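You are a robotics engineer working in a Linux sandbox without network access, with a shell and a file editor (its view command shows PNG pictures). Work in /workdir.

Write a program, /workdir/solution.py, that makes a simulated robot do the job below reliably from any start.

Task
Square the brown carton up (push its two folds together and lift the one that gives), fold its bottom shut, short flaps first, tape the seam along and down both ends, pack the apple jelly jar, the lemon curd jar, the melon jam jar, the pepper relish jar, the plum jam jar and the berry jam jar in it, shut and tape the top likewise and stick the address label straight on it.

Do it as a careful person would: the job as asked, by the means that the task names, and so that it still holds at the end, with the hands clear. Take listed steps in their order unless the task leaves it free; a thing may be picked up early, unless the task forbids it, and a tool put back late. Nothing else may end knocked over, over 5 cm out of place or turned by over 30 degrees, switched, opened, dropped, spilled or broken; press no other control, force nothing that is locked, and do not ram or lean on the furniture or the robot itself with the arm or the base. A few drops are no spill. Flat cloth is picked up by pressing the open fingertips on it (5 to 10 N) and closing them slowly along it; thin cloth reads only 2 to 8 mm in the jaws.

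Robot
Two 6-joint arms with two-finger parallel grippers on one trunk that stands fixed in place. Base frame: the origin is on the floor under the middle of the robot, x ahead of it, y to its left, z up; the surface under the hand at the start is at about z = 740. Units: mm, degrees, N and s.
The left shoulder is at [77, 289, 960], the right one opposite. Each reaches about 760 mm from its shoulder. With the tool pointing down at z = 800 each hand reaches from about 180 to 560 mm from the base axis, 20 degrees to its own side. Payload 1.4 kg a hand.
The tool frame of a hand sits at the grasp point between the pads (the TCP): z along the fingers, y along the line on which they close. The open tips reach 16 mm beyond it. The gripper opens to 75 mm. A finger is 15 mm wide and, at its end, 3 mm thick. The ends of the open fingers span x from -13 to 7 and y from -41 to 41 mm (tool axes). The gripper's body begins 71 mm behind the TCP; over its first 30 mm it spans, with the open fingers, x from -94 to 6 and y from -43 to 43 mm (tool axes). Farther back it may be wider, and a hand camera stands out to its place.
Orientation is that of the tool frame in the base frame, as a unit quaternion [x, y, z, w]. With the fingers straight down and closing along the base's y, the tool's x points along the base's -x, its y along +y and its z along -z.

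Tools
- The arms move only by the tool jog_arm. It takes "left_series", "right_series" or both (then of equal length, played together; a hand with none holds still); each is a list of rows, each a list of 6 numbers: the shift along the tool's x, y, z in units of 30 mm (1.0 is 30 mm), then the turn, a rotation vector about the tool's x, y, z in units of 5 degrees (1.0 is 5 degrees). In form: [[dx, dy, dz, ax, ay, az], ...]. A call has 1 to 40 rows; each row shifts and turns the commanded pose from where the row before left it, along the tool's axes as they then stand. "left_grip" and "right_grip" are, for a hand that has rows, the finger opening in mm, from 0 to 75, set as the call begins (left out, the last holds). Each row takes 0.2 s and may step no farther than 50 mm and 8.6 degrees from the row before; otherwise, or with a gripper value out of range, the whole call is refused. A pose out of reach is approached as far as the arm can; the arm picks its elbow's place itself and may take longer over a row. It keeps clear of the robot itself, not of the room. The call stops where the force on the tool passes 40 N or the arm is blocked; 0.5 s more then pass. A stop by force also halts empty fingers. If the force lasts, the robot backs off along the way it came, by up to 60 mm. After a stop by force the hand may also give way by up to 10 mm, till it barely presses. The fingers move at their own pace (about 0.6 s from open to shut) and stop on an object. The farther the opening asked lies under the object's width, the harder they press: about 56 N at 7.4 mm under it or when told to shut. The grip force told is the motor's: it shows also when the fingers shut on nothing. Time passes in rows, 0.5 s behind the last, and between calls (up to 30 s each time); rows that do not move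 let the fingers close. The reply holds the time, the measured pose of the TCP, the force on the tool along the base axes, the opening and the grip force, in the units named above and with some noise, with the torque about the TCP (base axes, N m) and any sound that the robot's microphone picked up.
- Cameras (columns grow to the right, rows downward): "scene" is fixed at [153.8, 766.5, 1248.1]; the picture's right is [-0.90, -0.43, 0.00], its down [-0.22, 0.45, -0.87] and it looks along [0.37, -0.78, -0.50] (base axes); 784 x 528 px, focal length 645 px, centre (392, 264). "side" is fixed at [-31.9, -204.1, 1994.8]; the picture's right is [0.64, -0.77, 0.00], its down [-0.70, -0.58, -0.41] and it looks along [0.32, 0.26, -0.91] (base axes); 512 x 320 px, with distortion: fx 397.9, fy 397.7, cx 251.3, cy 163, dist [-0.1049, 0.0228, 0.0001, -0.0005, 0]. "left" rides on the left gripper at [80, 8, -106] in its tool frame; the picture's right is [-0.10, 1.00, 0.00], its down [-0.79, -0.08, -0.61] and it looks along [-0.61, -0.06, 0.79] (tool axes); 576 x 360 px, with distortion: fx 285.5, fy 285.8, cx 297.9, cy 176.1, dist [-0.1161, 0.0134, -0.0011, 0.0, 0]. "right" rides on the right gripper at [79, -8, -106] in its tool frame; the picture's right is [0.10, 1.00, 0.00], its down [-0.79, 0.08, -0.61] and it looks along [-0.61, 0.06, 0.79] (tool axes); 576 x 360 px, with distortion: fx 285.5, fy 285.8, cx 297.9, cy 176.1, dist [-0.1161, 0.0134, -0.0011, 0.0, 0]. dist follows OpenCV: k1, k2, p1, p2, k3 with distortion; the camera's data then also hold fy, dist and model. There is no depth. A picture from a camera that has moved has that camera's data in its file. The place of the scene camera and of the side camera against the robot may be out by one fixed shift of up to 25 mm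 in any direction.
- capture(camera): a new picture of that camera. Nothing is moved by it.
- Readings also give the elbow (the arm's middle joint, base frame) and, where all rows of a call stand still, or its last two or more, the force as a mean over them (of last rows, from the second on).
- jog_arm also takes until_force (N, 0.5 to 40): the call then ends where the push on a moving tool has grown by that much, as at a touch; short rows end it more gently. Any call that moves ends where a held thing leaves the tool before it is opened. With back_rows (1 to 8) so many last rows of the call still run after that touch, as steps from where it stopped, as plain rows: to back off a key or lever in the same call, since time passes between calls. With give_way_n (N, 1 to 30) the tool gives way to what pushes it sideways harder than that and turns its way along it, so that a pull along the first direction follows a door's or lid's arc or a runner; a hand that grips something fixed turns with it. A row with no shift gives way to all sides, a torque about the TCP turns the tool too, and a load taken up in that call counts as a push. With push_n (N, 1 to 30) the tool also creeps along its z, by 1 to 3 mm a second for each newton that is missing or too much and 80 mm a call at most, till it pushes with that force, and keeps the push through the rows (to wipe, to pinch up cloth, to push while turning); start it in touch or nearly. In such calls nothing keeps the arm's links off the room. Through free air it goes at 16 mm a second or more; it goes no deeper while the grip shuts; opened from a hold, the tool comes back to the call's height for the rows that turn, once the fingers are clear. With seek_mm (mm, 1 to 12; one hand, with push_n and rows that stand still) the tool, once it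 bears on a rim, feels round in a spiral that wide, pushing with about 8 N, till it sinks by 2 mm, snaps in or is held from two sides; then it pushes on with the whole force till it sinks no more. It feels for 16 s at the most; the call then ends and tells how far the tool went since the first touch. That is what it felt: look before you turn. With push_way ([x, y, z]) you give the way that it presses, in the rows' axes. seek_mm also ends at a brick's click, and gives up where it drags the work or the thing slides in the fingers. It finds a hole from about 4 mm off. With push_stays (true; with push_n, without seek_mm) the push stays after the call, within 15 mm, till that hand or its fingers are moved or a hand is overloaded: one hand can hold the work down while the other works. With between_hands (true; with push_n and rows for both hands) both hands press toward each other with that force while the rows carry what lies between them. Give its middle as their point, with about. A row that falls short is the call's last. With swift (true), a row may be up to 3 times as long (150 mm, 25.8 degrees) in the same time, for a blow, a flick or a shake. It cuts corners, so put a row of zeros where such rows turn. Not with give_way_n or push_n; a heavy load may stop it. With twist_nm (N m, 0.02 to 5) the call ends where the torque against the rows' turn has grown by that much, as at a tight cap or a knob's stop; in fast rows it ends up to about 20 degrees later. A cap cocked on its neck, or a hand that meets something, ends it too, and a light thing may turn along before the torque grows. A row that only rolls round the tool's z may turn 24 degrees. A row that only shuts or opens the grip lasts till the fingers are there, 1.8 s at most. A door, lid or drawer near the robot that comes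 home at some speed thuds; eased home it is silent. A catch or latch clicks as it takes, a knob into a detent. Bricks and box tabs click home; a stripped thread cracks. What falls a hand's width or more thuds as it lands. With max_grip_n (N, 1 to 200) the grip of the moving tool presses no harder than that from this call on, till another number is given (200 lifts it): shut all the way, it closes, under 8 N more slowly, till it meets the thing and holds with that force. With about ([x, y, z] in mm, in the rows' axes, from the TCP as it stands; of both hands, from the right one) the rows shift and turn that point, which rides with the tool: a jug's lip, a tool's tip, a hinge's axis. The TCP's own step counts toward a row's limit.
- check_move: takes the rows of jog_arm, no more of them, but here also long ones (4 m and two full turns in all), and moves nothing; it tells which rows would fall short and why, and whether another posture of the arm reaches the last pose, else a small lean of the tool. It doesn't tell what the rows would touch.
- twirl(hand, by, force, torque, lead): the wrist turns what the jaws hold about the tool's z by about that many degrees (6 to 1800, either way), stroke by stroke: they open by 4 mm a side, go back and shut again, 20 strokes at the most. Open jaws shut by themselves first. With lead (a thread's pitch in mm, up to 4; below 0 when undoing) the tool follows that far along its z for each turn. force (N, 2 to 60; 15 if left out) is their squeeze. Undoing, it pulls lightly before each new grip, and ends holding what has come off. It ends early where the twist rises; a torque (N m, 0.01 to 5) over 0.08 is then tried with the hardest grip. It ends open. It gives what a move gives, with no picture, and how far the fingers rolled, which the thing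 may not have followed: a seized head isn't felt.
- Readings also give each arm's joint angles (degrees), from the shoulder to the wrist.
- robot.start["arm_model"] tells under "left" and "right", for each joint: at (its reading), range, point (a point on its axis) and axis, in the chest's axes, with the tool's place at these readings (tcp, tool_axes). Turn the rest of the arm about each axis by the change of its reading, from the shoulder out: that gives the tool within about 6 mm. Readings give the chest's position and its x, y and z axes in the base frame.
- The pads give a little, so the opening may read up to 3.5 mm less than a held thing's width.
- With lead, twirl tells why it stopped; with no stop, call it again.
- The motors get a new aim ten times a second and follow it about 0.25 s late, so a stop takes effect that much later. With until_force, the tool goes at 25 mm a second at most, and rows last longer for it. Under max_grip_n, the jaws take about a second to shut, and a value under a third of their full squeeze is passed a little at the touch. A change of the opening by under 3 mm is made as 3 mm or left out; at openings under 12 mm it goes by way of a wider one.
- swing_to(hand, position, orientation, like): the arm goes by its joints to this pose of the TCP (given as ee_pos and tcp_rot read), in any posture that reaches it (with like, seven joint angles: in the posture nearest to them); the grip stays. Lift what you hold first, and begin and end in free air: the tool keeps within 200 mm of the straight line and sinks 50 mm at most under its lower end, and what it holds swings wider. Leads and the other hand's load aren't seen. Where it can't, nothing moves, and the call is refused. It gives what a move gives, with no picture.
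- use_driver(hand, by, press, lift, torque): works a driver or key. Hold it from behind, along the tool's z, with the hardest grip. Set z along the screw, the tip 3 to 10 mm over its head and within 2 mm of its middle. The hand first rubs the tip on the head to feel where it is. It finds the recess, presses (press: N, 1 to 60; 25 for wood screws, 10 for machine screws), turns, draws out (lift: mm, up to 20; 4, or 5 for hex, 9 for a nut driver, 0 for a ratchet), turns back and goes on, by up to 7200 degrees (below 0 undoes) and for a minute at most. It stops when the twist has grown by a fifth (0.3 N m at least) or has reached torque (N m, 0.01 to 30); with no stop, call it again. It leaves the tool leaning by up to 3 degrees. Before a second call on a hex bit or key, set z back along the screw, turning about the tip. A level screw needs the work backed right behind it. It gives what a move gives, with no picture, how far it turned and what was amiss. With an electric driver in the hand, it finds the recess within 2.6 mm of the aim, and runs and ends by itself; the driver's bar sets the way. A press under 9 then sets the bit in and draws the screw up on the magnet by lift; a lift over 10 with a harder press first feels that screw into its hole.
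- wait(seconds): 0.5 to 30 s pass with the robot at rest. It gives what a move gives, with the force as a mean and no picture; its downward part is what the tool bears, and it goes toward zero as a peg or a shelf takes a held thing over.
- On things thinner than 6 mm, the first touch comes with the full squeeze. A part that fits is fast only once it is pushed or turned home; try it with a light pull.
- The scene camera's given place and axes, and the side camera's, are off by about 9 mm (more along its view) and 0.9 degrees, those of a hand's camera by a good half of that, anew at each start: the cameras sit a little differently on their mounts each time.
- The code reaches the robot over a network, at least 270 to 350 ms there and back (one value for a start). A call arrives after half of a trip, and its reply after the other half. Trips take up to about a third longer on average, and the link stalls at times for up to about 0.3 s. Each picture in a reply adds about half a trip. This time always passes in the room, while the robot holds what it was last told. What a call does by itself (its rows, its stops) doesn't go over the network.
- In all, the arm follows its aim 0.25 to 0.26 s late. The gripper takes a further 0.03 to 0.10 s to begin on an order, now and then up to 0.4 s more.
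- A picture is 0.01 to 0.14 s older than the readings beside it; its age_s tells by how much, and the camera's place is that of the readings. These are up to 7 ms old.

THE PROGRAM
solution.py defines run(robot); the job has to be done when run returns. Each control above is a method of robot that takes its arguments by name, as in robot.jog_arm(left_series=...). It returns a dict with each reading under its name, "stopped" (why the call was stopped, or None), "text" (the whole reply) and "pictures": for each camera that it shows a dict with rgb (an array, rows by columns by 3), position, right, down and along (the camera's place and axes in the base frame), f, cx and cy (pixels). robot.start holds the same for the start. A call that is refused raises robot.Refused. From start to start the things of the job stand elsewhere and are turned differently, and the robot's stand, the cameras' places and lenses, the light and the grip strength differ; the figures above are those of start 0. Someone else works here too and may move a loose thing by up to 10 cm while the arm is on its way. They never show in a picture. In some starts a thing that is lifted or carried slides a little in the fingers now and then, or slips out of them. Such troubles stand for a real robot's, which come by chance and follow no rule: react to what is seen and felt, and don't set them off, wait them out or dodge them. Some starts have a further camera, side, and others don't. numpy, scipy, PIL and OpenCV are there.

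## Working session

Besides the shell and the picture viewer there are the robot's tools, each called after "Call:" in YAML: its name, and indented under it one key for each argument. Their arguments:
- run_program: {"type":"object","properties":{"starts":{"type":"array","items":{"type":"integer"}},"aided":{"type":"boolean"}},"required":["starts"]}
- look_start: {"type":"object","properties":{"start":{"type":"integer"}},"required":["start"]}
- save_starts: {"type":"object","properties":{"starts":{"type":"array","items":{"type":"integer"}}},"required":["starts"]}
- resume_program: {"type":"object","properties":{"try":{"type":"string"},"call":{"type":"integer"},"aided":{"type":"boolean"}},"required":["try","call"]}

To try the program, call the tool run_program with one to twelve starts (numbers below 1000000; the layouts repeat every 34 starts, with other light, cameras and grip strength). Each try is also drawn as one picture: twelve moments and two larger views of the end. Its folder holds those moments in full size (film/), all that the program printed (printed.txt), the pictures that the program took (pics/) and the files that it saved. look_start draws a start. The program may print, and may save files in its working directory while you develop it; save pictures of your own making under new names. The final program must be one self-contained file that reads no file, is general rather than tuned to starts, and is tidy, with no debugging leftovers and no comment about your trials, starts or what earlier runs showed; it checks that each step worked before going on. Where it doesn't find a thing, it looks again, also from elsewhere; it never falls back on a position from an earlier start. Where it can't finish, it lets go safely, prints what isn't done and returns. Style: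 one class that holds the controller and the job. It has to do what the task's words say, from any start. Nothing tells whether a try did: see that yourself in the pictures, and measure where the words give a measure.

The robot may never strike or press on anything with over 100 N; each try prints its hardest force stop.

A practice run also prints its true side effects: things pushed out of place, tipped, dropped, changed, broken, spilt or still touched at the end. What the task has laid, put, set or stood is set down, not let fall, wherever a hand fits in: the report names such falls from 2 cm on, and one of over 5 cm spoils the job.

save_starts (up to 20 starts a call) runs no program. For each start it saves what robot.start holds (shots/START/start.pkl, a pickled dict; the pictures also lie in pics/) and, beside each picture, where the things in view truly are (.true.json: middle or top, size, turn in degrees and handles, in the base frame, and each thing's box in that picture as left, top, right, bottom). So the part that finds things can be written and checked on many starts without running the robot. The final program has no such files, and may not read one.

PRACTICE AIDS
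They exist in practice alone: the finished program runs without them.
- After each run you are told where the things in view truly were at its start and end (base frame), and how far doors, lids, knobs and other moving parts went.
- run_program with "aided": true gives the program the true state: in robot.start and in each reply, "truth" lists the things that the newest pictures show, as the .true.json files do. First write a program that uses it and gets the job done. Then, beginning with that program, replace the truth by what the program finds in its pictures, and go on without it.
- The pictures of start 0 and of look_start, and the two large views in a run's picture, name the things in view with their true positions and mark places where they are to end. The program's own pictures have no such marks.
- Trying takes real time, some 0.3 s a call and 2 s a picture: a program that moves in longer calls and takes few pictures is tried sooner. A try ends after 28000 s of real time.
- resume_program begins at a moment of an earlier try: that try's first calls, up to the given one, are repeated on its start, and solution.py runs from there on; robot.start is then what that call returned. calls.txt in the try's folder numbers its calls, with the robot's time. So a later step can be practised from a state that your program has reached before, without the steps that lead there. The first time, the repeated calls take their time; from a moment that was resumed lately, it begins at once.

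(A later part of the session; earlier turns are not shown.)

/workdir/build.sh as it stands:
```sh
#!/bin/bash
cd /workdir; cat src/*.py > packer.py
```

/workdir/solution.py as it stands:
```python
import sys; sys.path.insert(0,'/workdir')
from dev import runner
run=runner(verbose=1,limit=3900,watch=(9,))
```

```bash
cd /workdir; cat src/62_placing.py src/65_opening.py; cat dev.py
```

```text
    # ------------------------------------------------------------ the carton's place

    def ease(self, carton, needs):
        """How well the hands reach the way points that are needed with the carton in that place."""
        return 1.5 * min(self.reach(hand, way)[1] for hand, way in needs(sheared(carton, 90)))

    def shutting_ease(self, carton):
        square = sheared(carton, 90)
        taping = [self.arm(hand, self.reach(hand, way)[0], hand_balls(hand, 0))
                  for hand, way in zip(HANDS, (rolling(square, 140, 55, 16), on_front_edge(square, 0)))]
        return min(self.ease(carton, shutting_needs), gap(*taping) - 35)

    def packing_ease(self, carton):
        return self.ease(carton, packing_needs)

    def worth(self, carton, ease):
        """How good a place is for the carton, by its footing, its room, the hands' ease and its turn."""
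        footing = sheared(carton, 90).centre[0] - self.places["table edge"][0] - (40 if carton.lower[0] else 72)
        room = self.room_for(carton_blocks(carton), ["carton"])
        return min(footing, room, ease(carton), 18) - 4 * max(abs(heading(carton)) - 3, 0)

    def best_place(self, carton, ease):
        start = vec(*carton.centre[:2], heading(carton))
        places = [changed(carton, np.r_[at - start, np.zeros(5)])
                  for at in vec(*product(range(355, 466, 10), range(-70, 201, 15), (-1.5, 1)))]
        return max(places, key=lambda other: self.worth(other, ease) - np.linalg.norm(other.centre - carton.centre) / 15)

    def better_place(self, ease, enough=9):
        """Where the carton ought to go, or None if it stands well enough."""
        worth = self.worth(self.carton, ease)
        if worth > enough:
            return None
        best = self.best_place(self.carton, ease)
        return best if self.worth(best, ease) > worth + 6 else None

    def weight(self):
        return 1.5 + JAR_WEIGHT * len(self.packed)

    def tow(self, hand, goal):
        """Draw the carton by the front flap, which the hand holds, till it stands like another."""
        way = nip_front(hand, goal)
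        pull = unit(way.p - self.way[hand].p + 0.1 * Z) * (1, 1, 0) * self.weight() / 4
        self.go(hand, raised(self.way[hand], 3), raised(way, 3)._replace(force=pull), way, step=8, exact=True)
        self.carton = goal

    def shift(self, ease, enough=9):
        """Look at the squared carton, and bring it to a better place unless it stands well enough."""
        for attempt in range(4):
            self.park("left")
            self.track("right")
            carton, goal = self.carton, self.better_place(ease, enough - 2 * attempt)
            if not goal:
                return
            if carton.axes[2, 2] > 0.9 and carton.upper[FRONT] < 20:
                hand = HANDS[int(carton.centre[1] < 0)]
                self.park(OTHER[hand])
                self.nip(hand, nip_front(hand, carton))
                self.tow(hand, goal)
                self.release(hand, 32)
                self.go(hand, backed(self.way[hand], 50))
            else:
                start, end = (vec(*c.centre[:2], heading(c)) for c in (carton, goal))
                top = carton.centre[2] + np.abs(carton.axes[2]) @ (0, SHORT / 2 + CARD, LONG_HINGE + 2)
                reached = self.slide("carton", stepped([start, end]), top, 160, self.weight())
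                self.carton = changed(carton, np.r_[reached - start, np.zeros(5)])
        raise self.Failed("the carton does not go to its place")

    # ------------------------------------------------------------ opening the carton

    def flat_room(self, flat, more=0):
        """How far the flat carton, made that much longer, keeps from other things and from tipping off the table."""
        blocks = [standing(flat, flat[2], (2 * (LONG_HINGE + FLAP), LONG + SHORT + more, 13))]
        return min(self.room_for(blocks, ["flat"]), flat[0] - self.places["table edge"][0] - 60)

    def turning_room(self, flat):
        """How good a place is to turn the flat carton any way; the nearer the better."""
        return min(self.flat_room(vec(*flat[:2], yaw)) for yaw in (-55, -35, 35, 55)) - flat[0] / 20

    def opening_room(self, flat):
        """How much room both hands have to open the flat carton in a place and to stand it up."""
        lying = opened(flat)
        room = min(self.flat_room(flat, 10), self.room_for(carton_blocks(lying), ["flat"]))
        if room > -5:
            steps = [{hand: at_fold(hand, flat, -12, 0) for hand in HANDS}, *(opening_ways(flat, corner) for corner in (23, 60, 94))]
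            nip = nip_upper(lying, nip_bend(lying))
            room = min(room, self.room("right", 40, ["flat", "table"])(nip, backed(nip, 35)) + 6,
                       *(self.room(hand, AT_FOLD[hand][2], ["flat", "table"])(*(ways[hand] for ways in steps)) for hand in HANDS))
            return min(room, 20) - np.sum(((flat - (460, 70, 0)) / (32, 65, 9)) ** 2)
        return room - 40

    def best_spot(self, merit):
        return max(vec(*product(range(380, 511, 10), range(-80, 241, 15), (0, -10, -20))), key=merit)

    def flat_path(self, goal):
        """Places through which the flat carton may slide to a goal, keeping as clear of things as it can."""
        start = self.places["flat"] * (1, 1, 0) + Z * wrap(self.places["flat"][2])
        low, high = np.minimum(start, goal), np.maximum(start, goal)
        places = vec(start, goal, *product(np.arange(low[0] - 60, high[0] + 21, 20), np.arange(low[1] - 80, high[1] + 81, 20),
                                           np.linspace(low[2], high[2], 2 + int((high[2] - low[2]) / 7))))
        crowding = 1 + ((CLEAR - vec(*map(self.flat_room, places))) / 8) ** 3
        apart = cdist(places * (1, 1, 3), places * (1, 1, 3))
        before = dijkstra((apart < 48) * (apart + 2) * (crowding[:, None] + crowding), indices=1, return_predecessors=True)[1]
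        path = [0]
        while path[-1] != 1:
            path.append(before[path[-1]])
        return stepped(places[path])

    def slide_flat(self, merit):
        """Slide the flat carton till its place is nearly as good as any."""
        goal = self.best_spot(merit)
        for attempt in range(9):
            self.park("right")
            self.seek("left", "flat")
            if merit(self.places["flat"]) > merit(goal) - 5 - attempt:
                return
            self.places["flat"] = self.slide("flat", self.flat_path(goal), TABLE + 13, 210, self.weight())
        raise self.Failed("the flat carton does not go to its place")

    def square_up(self):
        """Push the folds together and lift the right one, which gives."""
        self.slide_flat(self.opening_room)
        flat = self.places["flat"]
        for hand in HANDS:
            self.travel(hand, at_fold(hand, flat, -12, 50), grip=AT_FOLD[hand][2])
        self.move({hand: [at_fold(hand, flat, -10, 12)] for hand in HANDS}, step=12)
        self.settle(*HANDS)
        sunk = self.feel({hand: at_fold(hand, flat, -8, 0, press=3) for hand in HANDS})
        self.require(max(map(abs, sunk.values())) < 8, "the fingers did not come down beside the carton")
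        inward = {"left": 12, "right": -8}
        self.move({hand: [at_fold(hand, flat, inward[hand], -sunk[hand], 0, squeeze, 3 - SIDE[hand]) for squeeze in (0, 3, 6)]
                   for hand in HANDS}, step=3, rest=2)
        felt = {hand: (inward[hand] - SIDE[hand] * rz(flat[2])[:, 1] @ self.miss(hand), -sunk[hand]) for hand in HANDS}
        self.require(abs(felt["left"][0] + felt["right"][0]) < 9, "the fingers did not meet the carton's folds")

        def span():
            return self.point("left", self.way["left"].at) - self.point("right", self.way["right"].at)

        def follow(*stages):
            steps = [opening_ways(flat, corner, squeeze, felt) for corner, squeeze in stages]
            self.move({hand: [ways[hand] for ways in steps] for hand in HANDS}, step=5, rest=2)
        shut = np.linalg.norm(span())
        follow((0, 7), (10, 8), (23, 9))
        for squeeze in (12, 15, 18, 21, 23.5, 26):
            follow((23, squeeze))
            if np.linalg.norm(span()) < shut - 3:
                break
        else:
            follow((23, 9), (10, 7), (0, 4), (0, 0))
            raise self.Failed("the carton's fold does not give")
        stages = (35, 6), (50, 4), (58, 3), (70, 3), (80, 3)
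        follow(*(stage for stage in stages if SHORT * sin(stage[0]) > -span()[2]), (94, 3))
        away = {"right": ((0, -45, -5), (0, -110, -25), (0, -150, -25), (0, -150, 60)), "left": (NONE, NONE, (0, 14, 12), (0, 25, 90))}
        self.move({hand: [self.shifted(hand, rz(flat[2]) @ by) for by in away[hand]] for hand in HANDS}, step=5)
        del self.places["flat"]
        self.carton = opened(flat)

    def swing_up(self, goal, first):
        """How the lying carton, held by its flap and tipped that far at first, goes upright and to a goal, step by step."""
        lying, room = self.carton, self.room("right", 0, ["carton", "table"])
        point = lying.axes.T @ (nip_upper(lying).p - lying.centre)
        start, end = within(lying, *point), within(goal, *point)

        def steps(nearer, aside, delay):
            spot = vec(end[0] - nearer, end[1] + aside * (start[1] - end[1]))
            swing = [tipped(lying, first + (90 - first) * t, point, spot - (0, (spot[1] - start[1]) * (1 - t ** delay)), t)
                     for t in np.linspace(0, 1, 7)]
            carry = [goal._replace(centre=centre) for centre in np.linspace(swing[-1].centre, goal.centre, 4)[1:]]
            return [swing[0], *(lifted(carton, 12) for carton in swing[1:] + carry)]

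        def merit(path):
            hand = room(*map(nip_upper, path))
            return min(hand, 12) + 3 * min(hand, 3) + 2 * min(self.room_for(carton_blocks(carton), ["carton"]) for carton in path[1:-1])
        return max((steps(*choice) for choice in product((0, 30, 60), (0, 0.3, 0.6, 1), (0, 1.5))), key=merit)

    def stand_up(self):
        """Take the opened carton by a flap and stand it on its top flaps."""
        self.park("left")
        goal = self.best_place(upright(400, -10), self.shutting_ease)
        self.track("right", *(resting(sheared(self.carton, corner)) for corner in (30, 58)), sheared(goal, 50))
        if self.carton.axes[2, 2] > 0.9:
            return
        lying, goal, bend = self.carton, sheared(goal, self.carton.corner), nip_bend(self.carton)
        start, path = nip_upper(lying, bend), self.swing_up(goal, bend - 8)
        self.travel("right", backed(start, 35), grip=44, exact=True)
        self.go("right", start, step=8)
        self.go("right", raised(start, 1.4 * (bend - 15)), grip=16, step=8)
        self.take("right", "carton", (0.7, 12))
        self.go("right", *(nip_upper(carton, give) for carton, give in zip(path, [8, 6, 4, 2] + [0] * 6)), step=12)
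        self.go("right", raised(nip_upper(goal), -4), step=5)
        self.release("right", 30)
        self.carton = goal
        self.go("right", backed(nip_upper(goal), 20), backed(nip_upper(goal, -8), 50))
        self.track("right", lying)
        self.require(self.carton.axes[2, 2] > 0.9, "the carton does not stand")
"""Development harness: logs, compares with the truth (aided runs), saves states and views."""
import os; os.environ.setdefault("OMP_NUM_THREADS","1"); os.environ.setdefault("OPENBLAS_NUM_THREADS","1")
import sys,glob,pickle,os,time,traceback; sys.path.insert(0,'/workdir')
from packer import *
import packer; cv2.setNumThreads(1)
np.set_printoptions(precision=1,suppress=True,linewidth=220)
LOG=None; T0=time.time()
def log(*a):
    global LOG
    if LOG is None: LOG=open('log.txt','w')
    print(*[round(float(x),2) if isinstance(x,(float,np.floating)) else x for x in a],file=LOG,flush=True)
def parts(th,fl):
    e,n,a=np.eye(3); s=cos(th)*e+sin(th)*n; si=sin(th)*e-cos(th)*n
    W={'front':(105*e,n,89,51.5),'back':(105*e+150*s,-n,89,51.5),'left':(75*s,si,85,47.5),'right':(210*e+75*s,-si,85,47.5)}
    o={}
    for k,(c,inn,far,h) in W.items():
        o['brown carton'+('' if k=='front' else f' {k} wall')]=c
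        for end,sg in(('bottom',1),('top',-1)):
            nm=f'brown carton {k} {end} flap'; f=fl.get(nm,0); o[nm]=c+sg*a*(h+(far-h)*cos(f))+inn*(far-h)*sin(f)
    return o
def tube(F):
    """centre, frame (e,n,a), corner from fresh truth"""
    th=[t['now'] if 'back' not in k else 180-t['now'] for k,t in F.items() if k.endswith(' wall')]
    if not th: return None
    th=np.mean(th); P=parts(th,{k:t['now'] for k,t in F.items() if 'flap' in k}); ks=[k for k in P if k in F]
    if len(ks)<3: return None
    A=np.array([P[k] for k in ks]); B=np.array([F[k]['centre'] for k in ks],float)
    R=Rotation.align_vectors(B-B.mean(0),A-A.mean(0))[0].as_matrix(); o=B.mean(0)-R@A.mean(0)
    return o+R@vec(105+75*cos(th),75*sin(th),0),R,th
def true_places(T):
    P={k:vec(*T[k+' jar']['centre'][:2],0) for k in JAR_HUES if k+' jar' in T}
    if 'red tape gun' in T: P['gun']=vec(*T['red tape gun']['centre'][:2],T['red tape gun']['yaw'])
    if 'address label' in T: P['label']=vec(*T['address label']['centre'][:2],wrap(T['address label']['yaw']+90))
    if 'brown carton' in T:
        c=T['brown carton']; P['flat']=np.r_[np.array(c['centre'][:2])+rz(c['yaw'])[:2,0]*75,wrap(c['yaw']+90)]
    return P
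class Counter:
    def __init__(s,robot): s.r=robot; s.n=0; s.T={}; s.F={}; s.moved=True; s.clock=0
    def __getattr__(s,k):
        f=getattr(s.r,k)
        if k in('start','Refused'): return f
        def g(*a,**kw):
            s.n+=1; r=f(*a,**kw); s.clock=r.get('clock',s.clock)
            if k!='capture': s.moved=True
            else:
                if s.moved: s.F={}
                s.moved=False
                for t in r.get('truth') or []: s.T[t['name']]=s.F[t['name']]=t
            ex=[l for l in r['text'].split('\n') if l and not l.startswith(('clock','left_','right_','chest','left joints','right joints','stops so far','stopped in'))] if k!='capture' else []
            if ex or r.get('stopped'): log('   !!',s.n,(r.get('stopped') or '')[:120],ex)
            return r
        return g
class Stop(Exception): pass
class Dev(Packer):
    sounds=[]; verbose=False; upto=None; strict=False; gauge=NONE; index=0
    def __init__(s,robot,state=None,**options):
        robot=Counter(robot)
        if robot.start['clock']>5:
            def off(f):
                d=pickle.load(open(f,'rb')); r=d['reading']
                return abs(d.get('clock',r['clock'])-robot.start['clock'])+sum(np.abs(np.subtract(r[h+'_ee_pos'],robot.start[h+'_ee_pos'])).sum() for h in HANDS)
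            n=os.getcwd().split('_start')[1]
            f=min([f for f in glob.glob(f'/workdir/runs/*_start{n}/*.state') if int(f.split('/')[3][:3])>82],key=off); log('resumed',f,off(f)); state=f[14:-6]
        if state:
            s.__dict__.update(pickle.load(open('/workdir/runs/'+state+'.state','rb'))); robot.n=s.calls; robot.T=s.T; s.robot=robot
        else: super().__init__(robot)
        s.options=options; s.seen=[]
    def note(s,*w):
        log('  ',s.robot.n,*w)
        if w[0]=='TROUBLE':
            log('     at',[f'{f.name}:{f.lineno}' for f in traceback.extract_tb(w[2].__traceback__) if f.filename.endswith('packer.py')][1:])
            s.tell('trouble')
            if s.options.get('strict'): raise Stop()
    def ours(s,p):
        "a true place in the program's frame"
        return rz(s.gauge[2])@(vec(*p[:2],0)-(450,0,0))+(450+s.gauge[0],s.gauge[1],0)+Z*p[2]
    def true_carton(s):
        t=tube(s.robot.F)
        if not t: return None
        c,R,th=t; return s.ours(c),rz(s.gauge[2])@R,th,{''.join(w[0] for w in k[13:].split())[:2]:round(t['now'],1) for k,t in sorted(s.robot.F.items()) if 'flap' in k}
    def tell(s,tag,capture=True):
        if capture: s.robot.capture(camera='scene')
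        t=s.true_carton()
        if t:
            c,R,th,fl=t; tilt=np.degrees(np.arccos(min(1,np.abs(R[2]).max())))
            log('   T',tag,c,f'yaw {atan(R[0,0],-R[1,0]):.1f} tilt {tilt:.0f} corner {th:.1f}',*[f'{k}={v}' for k,v in fl.items()])
        if s.packed and t:
            J={k[:3]:R.T@(s.ours(vec(*s.robot.F[k+' jar']['centre']))-c) for k in s.packed if k+' jar' in s.robot.F}
            if J: log('   J',*[f'{k}{np.round(v*(1,-1,-1) if R[2,2]<0 else v)}' for k,v in J.items()])
    def survey(s):
        super().survey(); P=true_places(s.robot.T); ks=[k for k in P if k in s.places]
        def res(g): s.gauge=g; return np.concatenate([(s.ours(P[k])-s.places[k])[:2] for k in ks])
        if ks:
            s.gauge=least_squares(res,NONE,loss='soft_l1').x
            log('gauge',s.gauge,*[f'{k[:3]}{s.off(k,P[k])}' for k in ks])
        log({k:v for k,v in s.places.items() if k not in JAR_HUES})
    def off(s,k,p):
        d=s.places[k]-s.ours(p); return np.r_[d[:2],0 if k in JAR_HUES else wrap(d[2]-s.gauge[2])]
    def look(s,*c):
        v=super().look(*c); s.seen=(s.seen+v)[-6:]; return v
    def locate(s,name,views,reach):
        before=s.places[name]; ok=super().locate(name,views,reach); P=true_places(s.robot.F)
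        log('  ',s.robot.n,'locate',name,reach,ok,s.places[name],'moved',s.places[name]-before,'err',s.off(name,P[name]) if name in P else None)
        return ok
    def find(s,name,views,*a,**k):
        ok=super().find(name,views,*a,**k); return ok
    def track(s,hand,*others):
        s.seen=[]; guess=(s.carton,*others)
        try: super().track(hand,*others)
        finally:
            c=s.carton; log('   E',s.robot.n,'track',c.centre,f'yaw {heading(c):.1f} corner {c.corner:.0f}',c.upper); s.tell('track',False)
            pickle.dump(dict(views=[v._replace(tones={}) for v in s.seen],guess=guess,result=c,truth=s.true_carton()),open(f'track{s.robot.n:03d}.pkl','wb'))
        s.save(f'{s.index}_{s.robot.n}')
    def feel(s,ways,tries=2):
        d=super().feel(ways,tries); log('  ',s.robot.n,'feel',{h:round(float(x),1) for h,x in d.items()}); return d
    def take(s,hand,name,*a,**k):
        try: super().take(hand,name,*a,**k)
        finally: log('  ',s.robot.n,'take',hand,name,s.opening(hand),'miss',s.miss(hand))
    def play(s,aims,*a,**k):
        if time.time()-T0>s.options.get('limit',4500): log('TIME LIMIT'); raise Stop()
        super().play(aims,*a,**k)
        if s.options.get('verbose') and s.robot.n>=s.options.get('since',0):
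            where=[f'{f.name}:{f.lineno}' for f in traceback.extract_stack()[::-1] if f.filename.endswith('packer.py') and f.name not in('move','go','play','feel','settle','travel','rest','grip')][:1]
            log('      ',s.robot.n,*where,*[f'{h[0]} {s.point(h,s.way[h].at)} miss {s.miss(h)} op {s.opening(h)}' for h in aims])
            if (s.options['verbose']>1 or s.index in s.options.get('watch',())) and any(s.way[h].force.any() or s.holding for h in aims): s.tell('')
    def go(s,hand,*ways,**k):
        if s.options.get('split') and len(ways)>1 and (s.holding or any(w.force.any() for w in ways)):
            for w in ways[:-1]: super().go(hand,w,**{**k,'exact':False})
            ways=ways[-1:]
        super().go(hand,*ways,**k)
    def move(s,paths,**k):
        n=max(map(len,paths.values()))
        if s.options.get('split')==2 and len(paths)>1 and n>1 and any(w.force.any() for p in paths.values() for w in p):
            for i in range(n):
                super().move({h:[p[min(i,len(p)-1)]] for h,p in paths.items()},**k)
                if s.options.get('hands'): [s.robot.capture(camera=h) for h in HANDS]
        else: super().move(paths,**k)
    def mark(s,name):
        s.reading=s.robot.wait(seconds=0.5); s.save(name); log('MARK',name,'call',s.calls,'t',s.reading['clock'])
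    def save(s,name):
        s.calls=s.robot.n; s.T=s.robot.T; s.reading={k:v for k,v in s.reading.items() if k not in('pictures','truth')}; s.clock=s.robot.clock
        pickle.dump({k:v for k,v in s.__dict__.items() if k not in('robot','seen','options')},open(name+'.state','wb'))
    def seek(s,*a):
        super().seek(*a); s.save(f'{s.index}_{s.robot.n}')
    def steps(s):
        def wrapped(k,text,step):
            def f():
                if k>=s.options.get('upto',99): raise Stop()
                log('==',k,text); t=time.process_time(); step(); s.tell('end'); s.index=k+1; log('   cpu',time.process_time()-t,'wall',round(time.time()-T0)); s.mark(str(k+1))
            return text,f
        return [wrapped(k,*st) for k,st in enumerate(super().steps())][s.index:]
def runner(state=None,cls=None,**options):
    def run(robot):
        try: (cls or Dev)(robot,state,**options).work()
        except Stop: pass
        except Exception: log(traceback.format_exc()); print('CRASH')
    return run
```

```bash
cd /workdir; cat src/33_things.py; cat tools/lg.sh tools/tr.sh tools/go.sh
```

```text
# ---------------------------------------------------------------- the things

# A shape is a set of points on a thing's edges with the edges' directions. If it has blocks, what
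# counts of it in a picture is their silhouette; else it is a level outline that runs anticlockwise.
Shape = namedtuple("Shape", "points along blocks", defaults=((),))

LONG, SHORT, CARD, FLAP = 210.0, 150.0, 4.0, 75.0
LONG_HINGE, SHORT_HINGE = 51.5, 47.5  # from the middle of the walls, along the carton's axis
JAR_TOP, JAR_WEIGHT = TABLE + 43, 2.7
LABEL_SIZE, LABEL_HEIGHT = vec(114, 76), TABLE + 75

# The carton's axes run to the right along the front wall, across to the back wall, and along the
# walls' creases to the end that is worked on. `corner` is the angle between the front and the left
# wall; `upper` and `lower` tell how far the flaps of that end and of the other one are folded in.
Carton = namedtuple("Carton", "centre axes corner upper lower")
LEFT, RIGHT, FRONT, BACK = range(4)


def walls(carton):
    """For the left, right, front and back wall: its middle, its outward and its level direction."""
    e, n, _ = carton.axes.T
    side, out = e * cos(carton.corner) + n * sin(carton.corner), e * sin(carton.corner) - n * cos(carton.corner)
    return [(carton.centre + to + outward * CARD / 2, outward, level) for to, outward, level in
            ((-e * LONG / 2, -out, side), (e * LONG / 2, out, side), (-side * SHORT / 2, -n, e), (side * SHORT / 2, n, e))]


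def carton_blocks(carton):
    blocks, axis = [], carton.axes[:, 2]
    for k, (middle, out, level) in enumerate(walls(carton)):
        half, hinge = ((SHORT / 2, SHORT_HINGE), (LONG / 2, LONG_HINGE))[k // 2]
        blocks.append(Block(middle, np.column_stack([level, axis, out]), vec(half - 1, hinge, CARD / 2)))
        for end, fold in ((axis, carton.upper[k]), (-axis, carton.lower[k])):
            up, face = end * cos(fold) - out * sin(fold), out * cos(fold) + end * sin(fold)
            blocks.append(Block(middle + end * hinge + up * FLAP / 2, np.column_stack([level, up, face]),
                                vec(half - 3, FLAP / 2, CARD / 2)))
    return blocks


def resting(carton):
    """The carton raised or lowered till it rests on the table."""
    lowest = min(b.centre[2] - np.abs(b.axes[2]) @ b.half for b in carton_blocks(carton))
    return carton._replace(centre=carton.centre + Z * (TABLE - lowest))


def flat_carton(x, y, yaw):
    """The flat carton; at yaw 0 its bottom flaps point to the robot."""
    return resting(Carton(vec(x, y, 0), rz(yaw) @ np.column_stack([-Y, Z, -X]), 2.0, np.zeros(4), np.zeros(4)))


def upright(x, y, yaw=0, upper=0, lower=0):
    """The squared carton with an end up; at yaw 0 its front wall faces the robot."""
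    axes = rz(yaw) @ np.column_stack([-Y, X, Z])
    return resting(Carton(vec(x, y, 0), axes, 90.0, np.zeros(4) + upper, np.zeros(4) + lower))


def changed(carton, change):
    """The carton shifted in x and y, turned, sheared, and with its upper flaps folded further."""
    return resting(Carton(carton.centre + vec(*change[:2], 0), rz(change[2]) @ carton.axes,
                          carton.corner + change[3], carton.upper + change[4:8], carton.lower))


@lru_cache(maxsize=None)
def box_edges(half, spacing):
    """Points along the edges of a box about the origin, but for the short ones."""
    return joined(*(line(*(half * np.roll((end, u, v), k) for end in (-1, 1)), spacing)
                    for k in range(3) if half[k] > 5 for u in (-1, 1) for v in (-1, 1)))


def block_shape(blocks, spacing=18):
    return joined(*(posed(box_edges(tuple(b.half), spacing), b.centre, b.axes) for b in blocks))._replace(blocks=tuple(blocks))


def drum(centre, radius, half_height, count=3):
    """Blocks that make up an upright cylinder."""
    half = vec(radius, radius * np.tan(np.pi / 2 / count), half_height)
    return tuple(Block(centre, rz(k * 180 / count), half) for k in range(count))


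def circle(centre, radius, count=24):
    angles = np.arange(count) * 360 / count
    out = np.column_stack([cos(angles), sin(angles), 0 * angles])
    return Shape(centre + radius * out, np.cross(Z, out))


def rectangle(centre, size, spacing=10):
    corners = vec([1, 1, 0], [-1, 1, 0], [-1, -1, 0], [1, -1, 0], [1, 1, 0]) * (*size, 0) / 2 + centre
    return joined(*(line(a, b, spacing) for a, b in zip(corners, corners[1:])))


def line(a, b, spacing=10):
    points = np.linspace(a, b, 3 + int(np.linalg.norm(b - a) / spacing + 0.01))[1:-1]
    return Shape(points, np.tile(unit(b - a), (len(points), 1)))


def joined(*shapes):
    points, along, blocks = zip(*shapes)
    return Shape(np.vstack(points), np.vstack(along), sum(blocks, ()))


def placed_blocks(blocks, p, R):
    return tuple(Block(p + R @ b.centre, R @ b.axes, b.half) for b in blocks)


def posed(shape, p, R):
    return Shape(p + shape.points @ R.T, shape.along @ R.T, placed_blocks(shape.blocks, p, R))


def placed(shape, x, y, yaw=0):
    return posed(shape, vec(x, y, 0), rz(yaw))


def mirrored(shape):
    """A level outline together with its mirror image in the plane x = 0."""
    return joined(shape, Shape(shape.points * (-1, 1, 1), shape.along * (1, -1, -1)))


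# The lit upper face of the flat carton at yaw 0, and the slits between the flaps of its upper layer.
FLAT_OUTLINE = mirrored(joined(*(line(vec(*a), vec(*b), 8) for a, b in (
    ((0, -181.2, 752), (50, -181.2, 752)), ((56, -177.3, 753), (124, -177.3, 753)),
    ((126.6, -174, 753), (126.6, 24, 753)), ((126.2, 36, 745), (126.2, 174, 745)),
    ((120, 177.3, 747.7), (56, 177.3, 747.7)), ((50, 181.2, 746.5), (0, 181.2, 746.5))))))
FLAT_SLITS = mirrored(line(vec(58, 30, 752), vec(118, 30, 752), 5))
#!/bin/bash
# lg.sh run from to [width]: compact log between calls (T lines keep decimals if DEC=1)
awk -v a=$2 -v b=$3 '{n=($1=="!!"||$1=="E")?$2:$1} n~/^[0-9]+$/{c=n+0} c>=a&&c<=b' /workdir/runs/$1/log.txt | grep -v " jar 0\| vote \|carton 36 0\|  cpu\| park:\| inspect:" | python3 -c "
import sys,re,os
for l in sys.stdin:
    l=re.sub(r' op [0-9.]+','',l).replace('tilt 0 ','')
    if not (os.environ.get('DEC') and l.strip().startswith('T')): l=re.sub(r'(-?\d+\.\d*)',lambda m:str(round(float(m[1]))),l)
    print(re.sub(r' +',' ',l).replace('[ ','[').replace(' ]',']').replace(' miss','').strip()[:${4:-150}])"
#!/bin/bash
# troubles of a batch
cd /workdir
for d in $(ls -d runs/$1_start* | sort -t t -k3 -n); do echo "## $d $(grep -o 'wall [0-9]*' $d/log.txt | tail -1) $(grep MARK $d/log.txt | awk '{printf "%s>%s ",$2,$4}' | tail -c ${2:-60})"; grep -A1 "TROUBLE\|TIME LIMIT\|Traceback" $d/log.txt | grep -v "^--" | paste - - | sed "s/  */ /g; s/TROUBLE //; s/'//g" | cut -c1-190; done
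#!/bin/bash
# go.sh 'runner arguments'
cd /workdir; ./build.sh; python -c "import packer" || exit 1
printf "import sys; sys.path.insert(0,'/workdir')\nfrom dev import runner\nrun=runner($1)\n" > solution.py
```

```bash
cd /workdir; grep -h "out of reach" runs/12*/log.txt runs/11*/log.txt | grep '!!' | cut -c1-330 | head -30
```

```text
   !! 245  ["right hand out of reach, approached as far as the arm can: row 1 (row 1: the arm can't take that pose from this posture; short by 0.0 mm and 4.0 degrees)"]
   !! 559  ["right hand out of reach, approached as far as the arm can: row 1 (row 1: the arm can't take that pose from this posture; short by 0.0 mm and 4.0 degrees)"]
   !! 894  ["right hand out of reach, approached as far as the arm can: row 3 (row 3: the arm would meet the robot's body; short by 17.0 mm and 3.0 degrees)"]
   !! 930  ["right hand out of reach, approached as far as the arm can: row 3 (row 3: the arm would meet the robot's body; short by 17.0 mm and 3.0 degrees)"]
   !! 969  ["right hand out of reach, approached as far as the arm can: row 3 (row 3: the arm would meet the robot's body; short by 17.0 mm and 3.0 degrees)"]
   !! 1007  ["right hand out of reach, approached as far as the arm can: row 3 (row 3: the arm would meet the robot's body; short by 17.0 mm and 3.0 degrees)"]
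   !! 827  ["right hand out of reach, approached as far as the arm can: row 1 (row 1: the arm would meet the robot's body; short by 4.0 mm and 1.0 degrees)"]
   !! 872  ["right hand out of reach, approached as far as the arm can: row 4 (row 4: the arm would meet the robot's body; short by 4.0 mm and 1.0 degrees)", 'heard: rip']
   !! 983  ['left hand out of reach, approached as far as the arm can: row 3 (row 3: the arm would meet the other arm; short by 14.0 mm and 3.0 degrees)']
   !! 980  ['right hand out of reach, approached as far as the arm can: row 3 (row 3: the arm would meet the other arm; short by 6.0 mm and 1.0 degrees)']
   !! 735  ['left hand out of reach, approached as far as the arm can: row 24 (row 24: the arm would meet the other arm; short by 17.0 mm and 0.0 degrees)']
   !! 786  ['left hand out of reach, approached as far as the arm can: row 23 (row 23: the arm would meet the other arm; short by 33.0 mm and 2.0 degrees)']
   !! 451  ['left hand out of reach, approached as far as the arm can: row 1 (row 1: joint 4 at its end (1 is at the shoulder); short by 7.0 mm and 3.0 degrees)']
   !! 782  ['left hand out of reach, approached as far as the arm can: row 22 (row 22: the arm would meet the other arm; short by 8.0 mm and 1.0 degrees)']
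   !! 786  ['left hand out of reach, approached as far as the arm can: row 4 (row 4: joint 6 at its end (1 is at the shoulder); short by 23.0 mm and 1.0 degrees)']
   !! 823  ['left hand out of reach, approached as far as the arm can: row 5 (row 5: the arm would meet the other arm; short by 13.0 mm and 2.0 degrees)']
   !! 827  ['left hand out of reach, approached as far as the arm can: row 7 (row 7: joint 6 at its end (1 is at the shoulder); short by 24.0 mm and 1.0 degrees)']
```

```bash
cd /workdir; tools/lg.sh 122_start4 885 900 170; echo; grep -n "== 20" runs/122_start5/log.txt; awk '/== 20/{f=1} f' runs/122_start5/log.txt | cut -c1-170 | head -50
```

```text
E 885 track [437 40 794] yaw 2 corner 91 [91 90 90 90]
T track [437 40 792] yaw 1 corner 87 bb=90 bt=90 fb=90 ft=90 lt=90 rt=90
J ber[-79 33 -23] mel[76 -28 -23] app[67 49 -23] pep[-3 -32 -27] plu[-6 41 -27]
T end [437 40 792] yaw 1 corner 87 bb=90 bt=90 fb=90 ft=90 lt=90 rt=90
J ber[-79 33 -23] mel[76 -28 -23] app[67 49 -23] pep[-3 -32 -27] plu[-6 41 -27]
MARK 20 call 887 t 2242
== 20 stick the label on
888 approach:1485 r [500 -122 869] [-1 1 -1]
889 approach:1485 r [500 -122 869] [-1 0 -1]
890 label 1 1
890 locate label 24 True [600 -119 0] moved [-2 2 0] err [-6 1 0]
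891 stick_label:2148 r [517 -120 826] [2 0 2]
892 stick_label:2148 r [515 -121 824] [0 -1 0]
893 stick_label:2149 r [566 -118 826] [1 2 2]
!! 894 stopped in row 1 (right hand): the force on the tool passed its limit at 40 N (the readings are from after the stop); th []
894 take right address label 0 [0 0 0]
894 TROUBLE stick the label on stopped in row 1 (right hand): the force on the tool passed its limit at 40 N (the readings are from after the stop); the commanded pose is
at ['stick_label:2150', 'take:1524', 'grip:1124', 'play:1085']
T trouble [437 40 792] yaw 1 corner 87 bb=90 bt=90 fb=90 ft=90 rt=90
J ber[-79 33 -24] mel[76 -28 -23] app[67 49 -23] pep[-3 -33 -27] plu[-7 41 -27]
898 release:1531 l [385 359 1176] [0 0 0]
899 release:1531 r [570 -116 834] [0 -1 -1]
900 withdraw:2215 r [531 -115 891] [0 0 -3]

1261:== 20 stick the label on
== 20 stick the label on
       1005 approach:1485 r [552.3 -60.3 863.2] miss [-4.9 -2.  -6.8] op 55.8
       1006 approach:1485 r [558.4 -57.6 871.1] miss [1.1 0.7 1.1] op 55.8
       1007 approach:1485 r [558.5 -57.8 870.9] miss [1.3 0.5 0.9] op 55.8
   1008 label 0.87 0.89
   1008 locate label 24 True [657.7 -61.5  -4.1] moved [-1.3  3.6 -0.3] err [-1.4  0.5 -0.7]
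       1009 stick_label:2148 r [573.3 -53.5 827.5] miss [0.4 2.  3.5] op 55.8
       1010 stick_label:2148 r [573.6 -53.8 826.1] miss [0.7 1.7 2.1] op 55.8
       1011 stick_label:2148 r [573.9 -54.1 826.1] miss [1.  1.4 2.1] op 55.8
       1012 stick_label:2149 r [624.9 -57.8 829.2] miss [2.1 1.2 5.2] op 55.8
       1013 take:1524 r [623.2 -57.6 826.5] miss [0.4 1.4 2.5] op 0.4
   1013 take right address label 0.4 miss [0.4 1.4 2.5]
       1014 stick_label:2151 r [555.4 -53.4 930.7] miss [-0.6  0.9 -4.3] op 0.4
       1015 stick_label:2153 r [441.2  59.3 943.5] miss [ 2.1 -0.8 -3.5] op 0.4
       1016 stick_label:2153 r [441.   59.2 944.4] miss [ 1.9 -0.8 -2.6] op 0.4
       1017 stick_label:2153 r [438.3  58.5 942.7] miss [-0.8 -1.5 -4.3] op 0.4
       1018 stick_label:2154 r [438.6  59.4 919.3] miss [-0.4 -0.7  2.3] op 0.4
       1019 stick_label:2154 r [439.4  59.9 919. ] miss [ 0.3 -0.2  2. ] op 0.4
       1020 stick_label:2154 r [439.1  59.7 915.1] miss [-0.  -0.4 -1.9] op 0.4
       1021 stick_label:2155 r [439.7  42.8 858.9] miss [ 0.9 -0.3  3.9] op 0.4
       1022 stick_label:2157 l [444.7 118.5 880.4] miss [ 2.5 -1.5  3.4] op 0.0
       1023 stick_label:2157 l [438.4 120.5 873.5] miss [-3.8  0.5 -3.5] op 0.0
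       1024 stick_label:2157 l [443.  118.4 876.7] miss [ 0.8 -1.6 -0.3] op 0.0
       1025 stick_label:2158 l [437.3 121.8 852.6] miss [-4.9  1.8  5.6] op 0.0
       1026 stick_label:2159 l [438.1  89.3 852.9] miss [-3.5  1.3  5.9] op 0.0
       1027 release:1531 r [438.3  41.8 857.7] miss [-0.4 -1.2  2.7] op 10.1
       1028 stick_label:2161 r [436.5 -51.7 881.2] miss [-0.6 -1.7 -5.8] op 10.1
       1029 stick_label:2162 l [436.6  45.3 852.4] miss [-4.2  3.3  5.4] op 0.0
       1030 stick_label:2163 l [439.  141.6 910.9] miss [-3.6  1.6 -6.1] op 0.0
       1031 park:1265 l [317.2 348.  970.3] miss [-1.8  2.3 -3.7] op 0.0
       1032 inspect:1301 r [388.4  -8.3 949.6] miss [-2.1 -0.1 -2.8] op 10.1
       1033 inspect:1302 r [388.4  -8.2 949.7] miss [-2.1 -0.  -2.8] op 10.1
   1035 carton 36 0.73
   E 1035 track [413.8  81.1 793.5] yaw -1.0 corner 93 [89.2 89.6 94.9 93.6]
   T track [411.8  81.8 791.8] yaw -0.9 tilt 0 corner 87.4 bb=90.0 bt=90.0 ft=89.3 lt=89.7 rt=89.7
   J lem[-65. -43. -23.] app[-66.  27. -22.] pep[ 77. -29. -23.] mel[ 76.  48. -23.] ber[ -4. -30. -27.] plu[ -2.  49. -26.]
       1036 inspect:1301 r [449.2   6.2 939.9] miss [-1.5  0.5  2.6] op 10.1
       1037 inspect:1302 r [449.5   6.1 939.7] miss [-1.3  0.5  2.4] op 10.1
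   1038 stuck label 0.76 0.88
   1038 locate stuck label 36 True [442.2  79.5  89.4] moved [-1.6 -1.2  0.3] err None
   1038 label [442.2  79.5  89.4] [413.8  81.1 793.5] -0.98
   T end [412.4  81.8 791.8] yaw -1.0 tilt 0 corner 87.4 bt=90.0 fb=90.0 ft=89.3 lt=89.7 rt=89.7
   J lem[-65. -44. -22.] app[-66.  26. -23.] pep[ 77. -30. -23.] mel[ 76.  47. -23.] ber[ -4. -32. -27.] plu[ -2.  47. -27.]
   cpu 2.16 wall 3437
MARK 21 call 1040 t 2586.6
== 21 draw the hands back
       1041 park:1265 l [315.5 347.9 970. ] miss [-3.5  2.3 -4. ] op 0.0
       1042 park:1265 r [ 316.1 -345.6  973. ] miss [-2.9  0.1 -1. ] op 10.1
   T end [411.7  82.6 791.9] yaw -1.1 tilt 0 corner 87.4 bb=90.0 bt=90.0 ft=89.3 lb=89.7 lt=89.7
   J lem[-64. -43. -23.] app[-66.  27. -23.] pep[ 78. -29. -23.] mel[ 77.  48. -22.] ber[ -3. -30. -27.] plu[ -1.  49. -27.]
```

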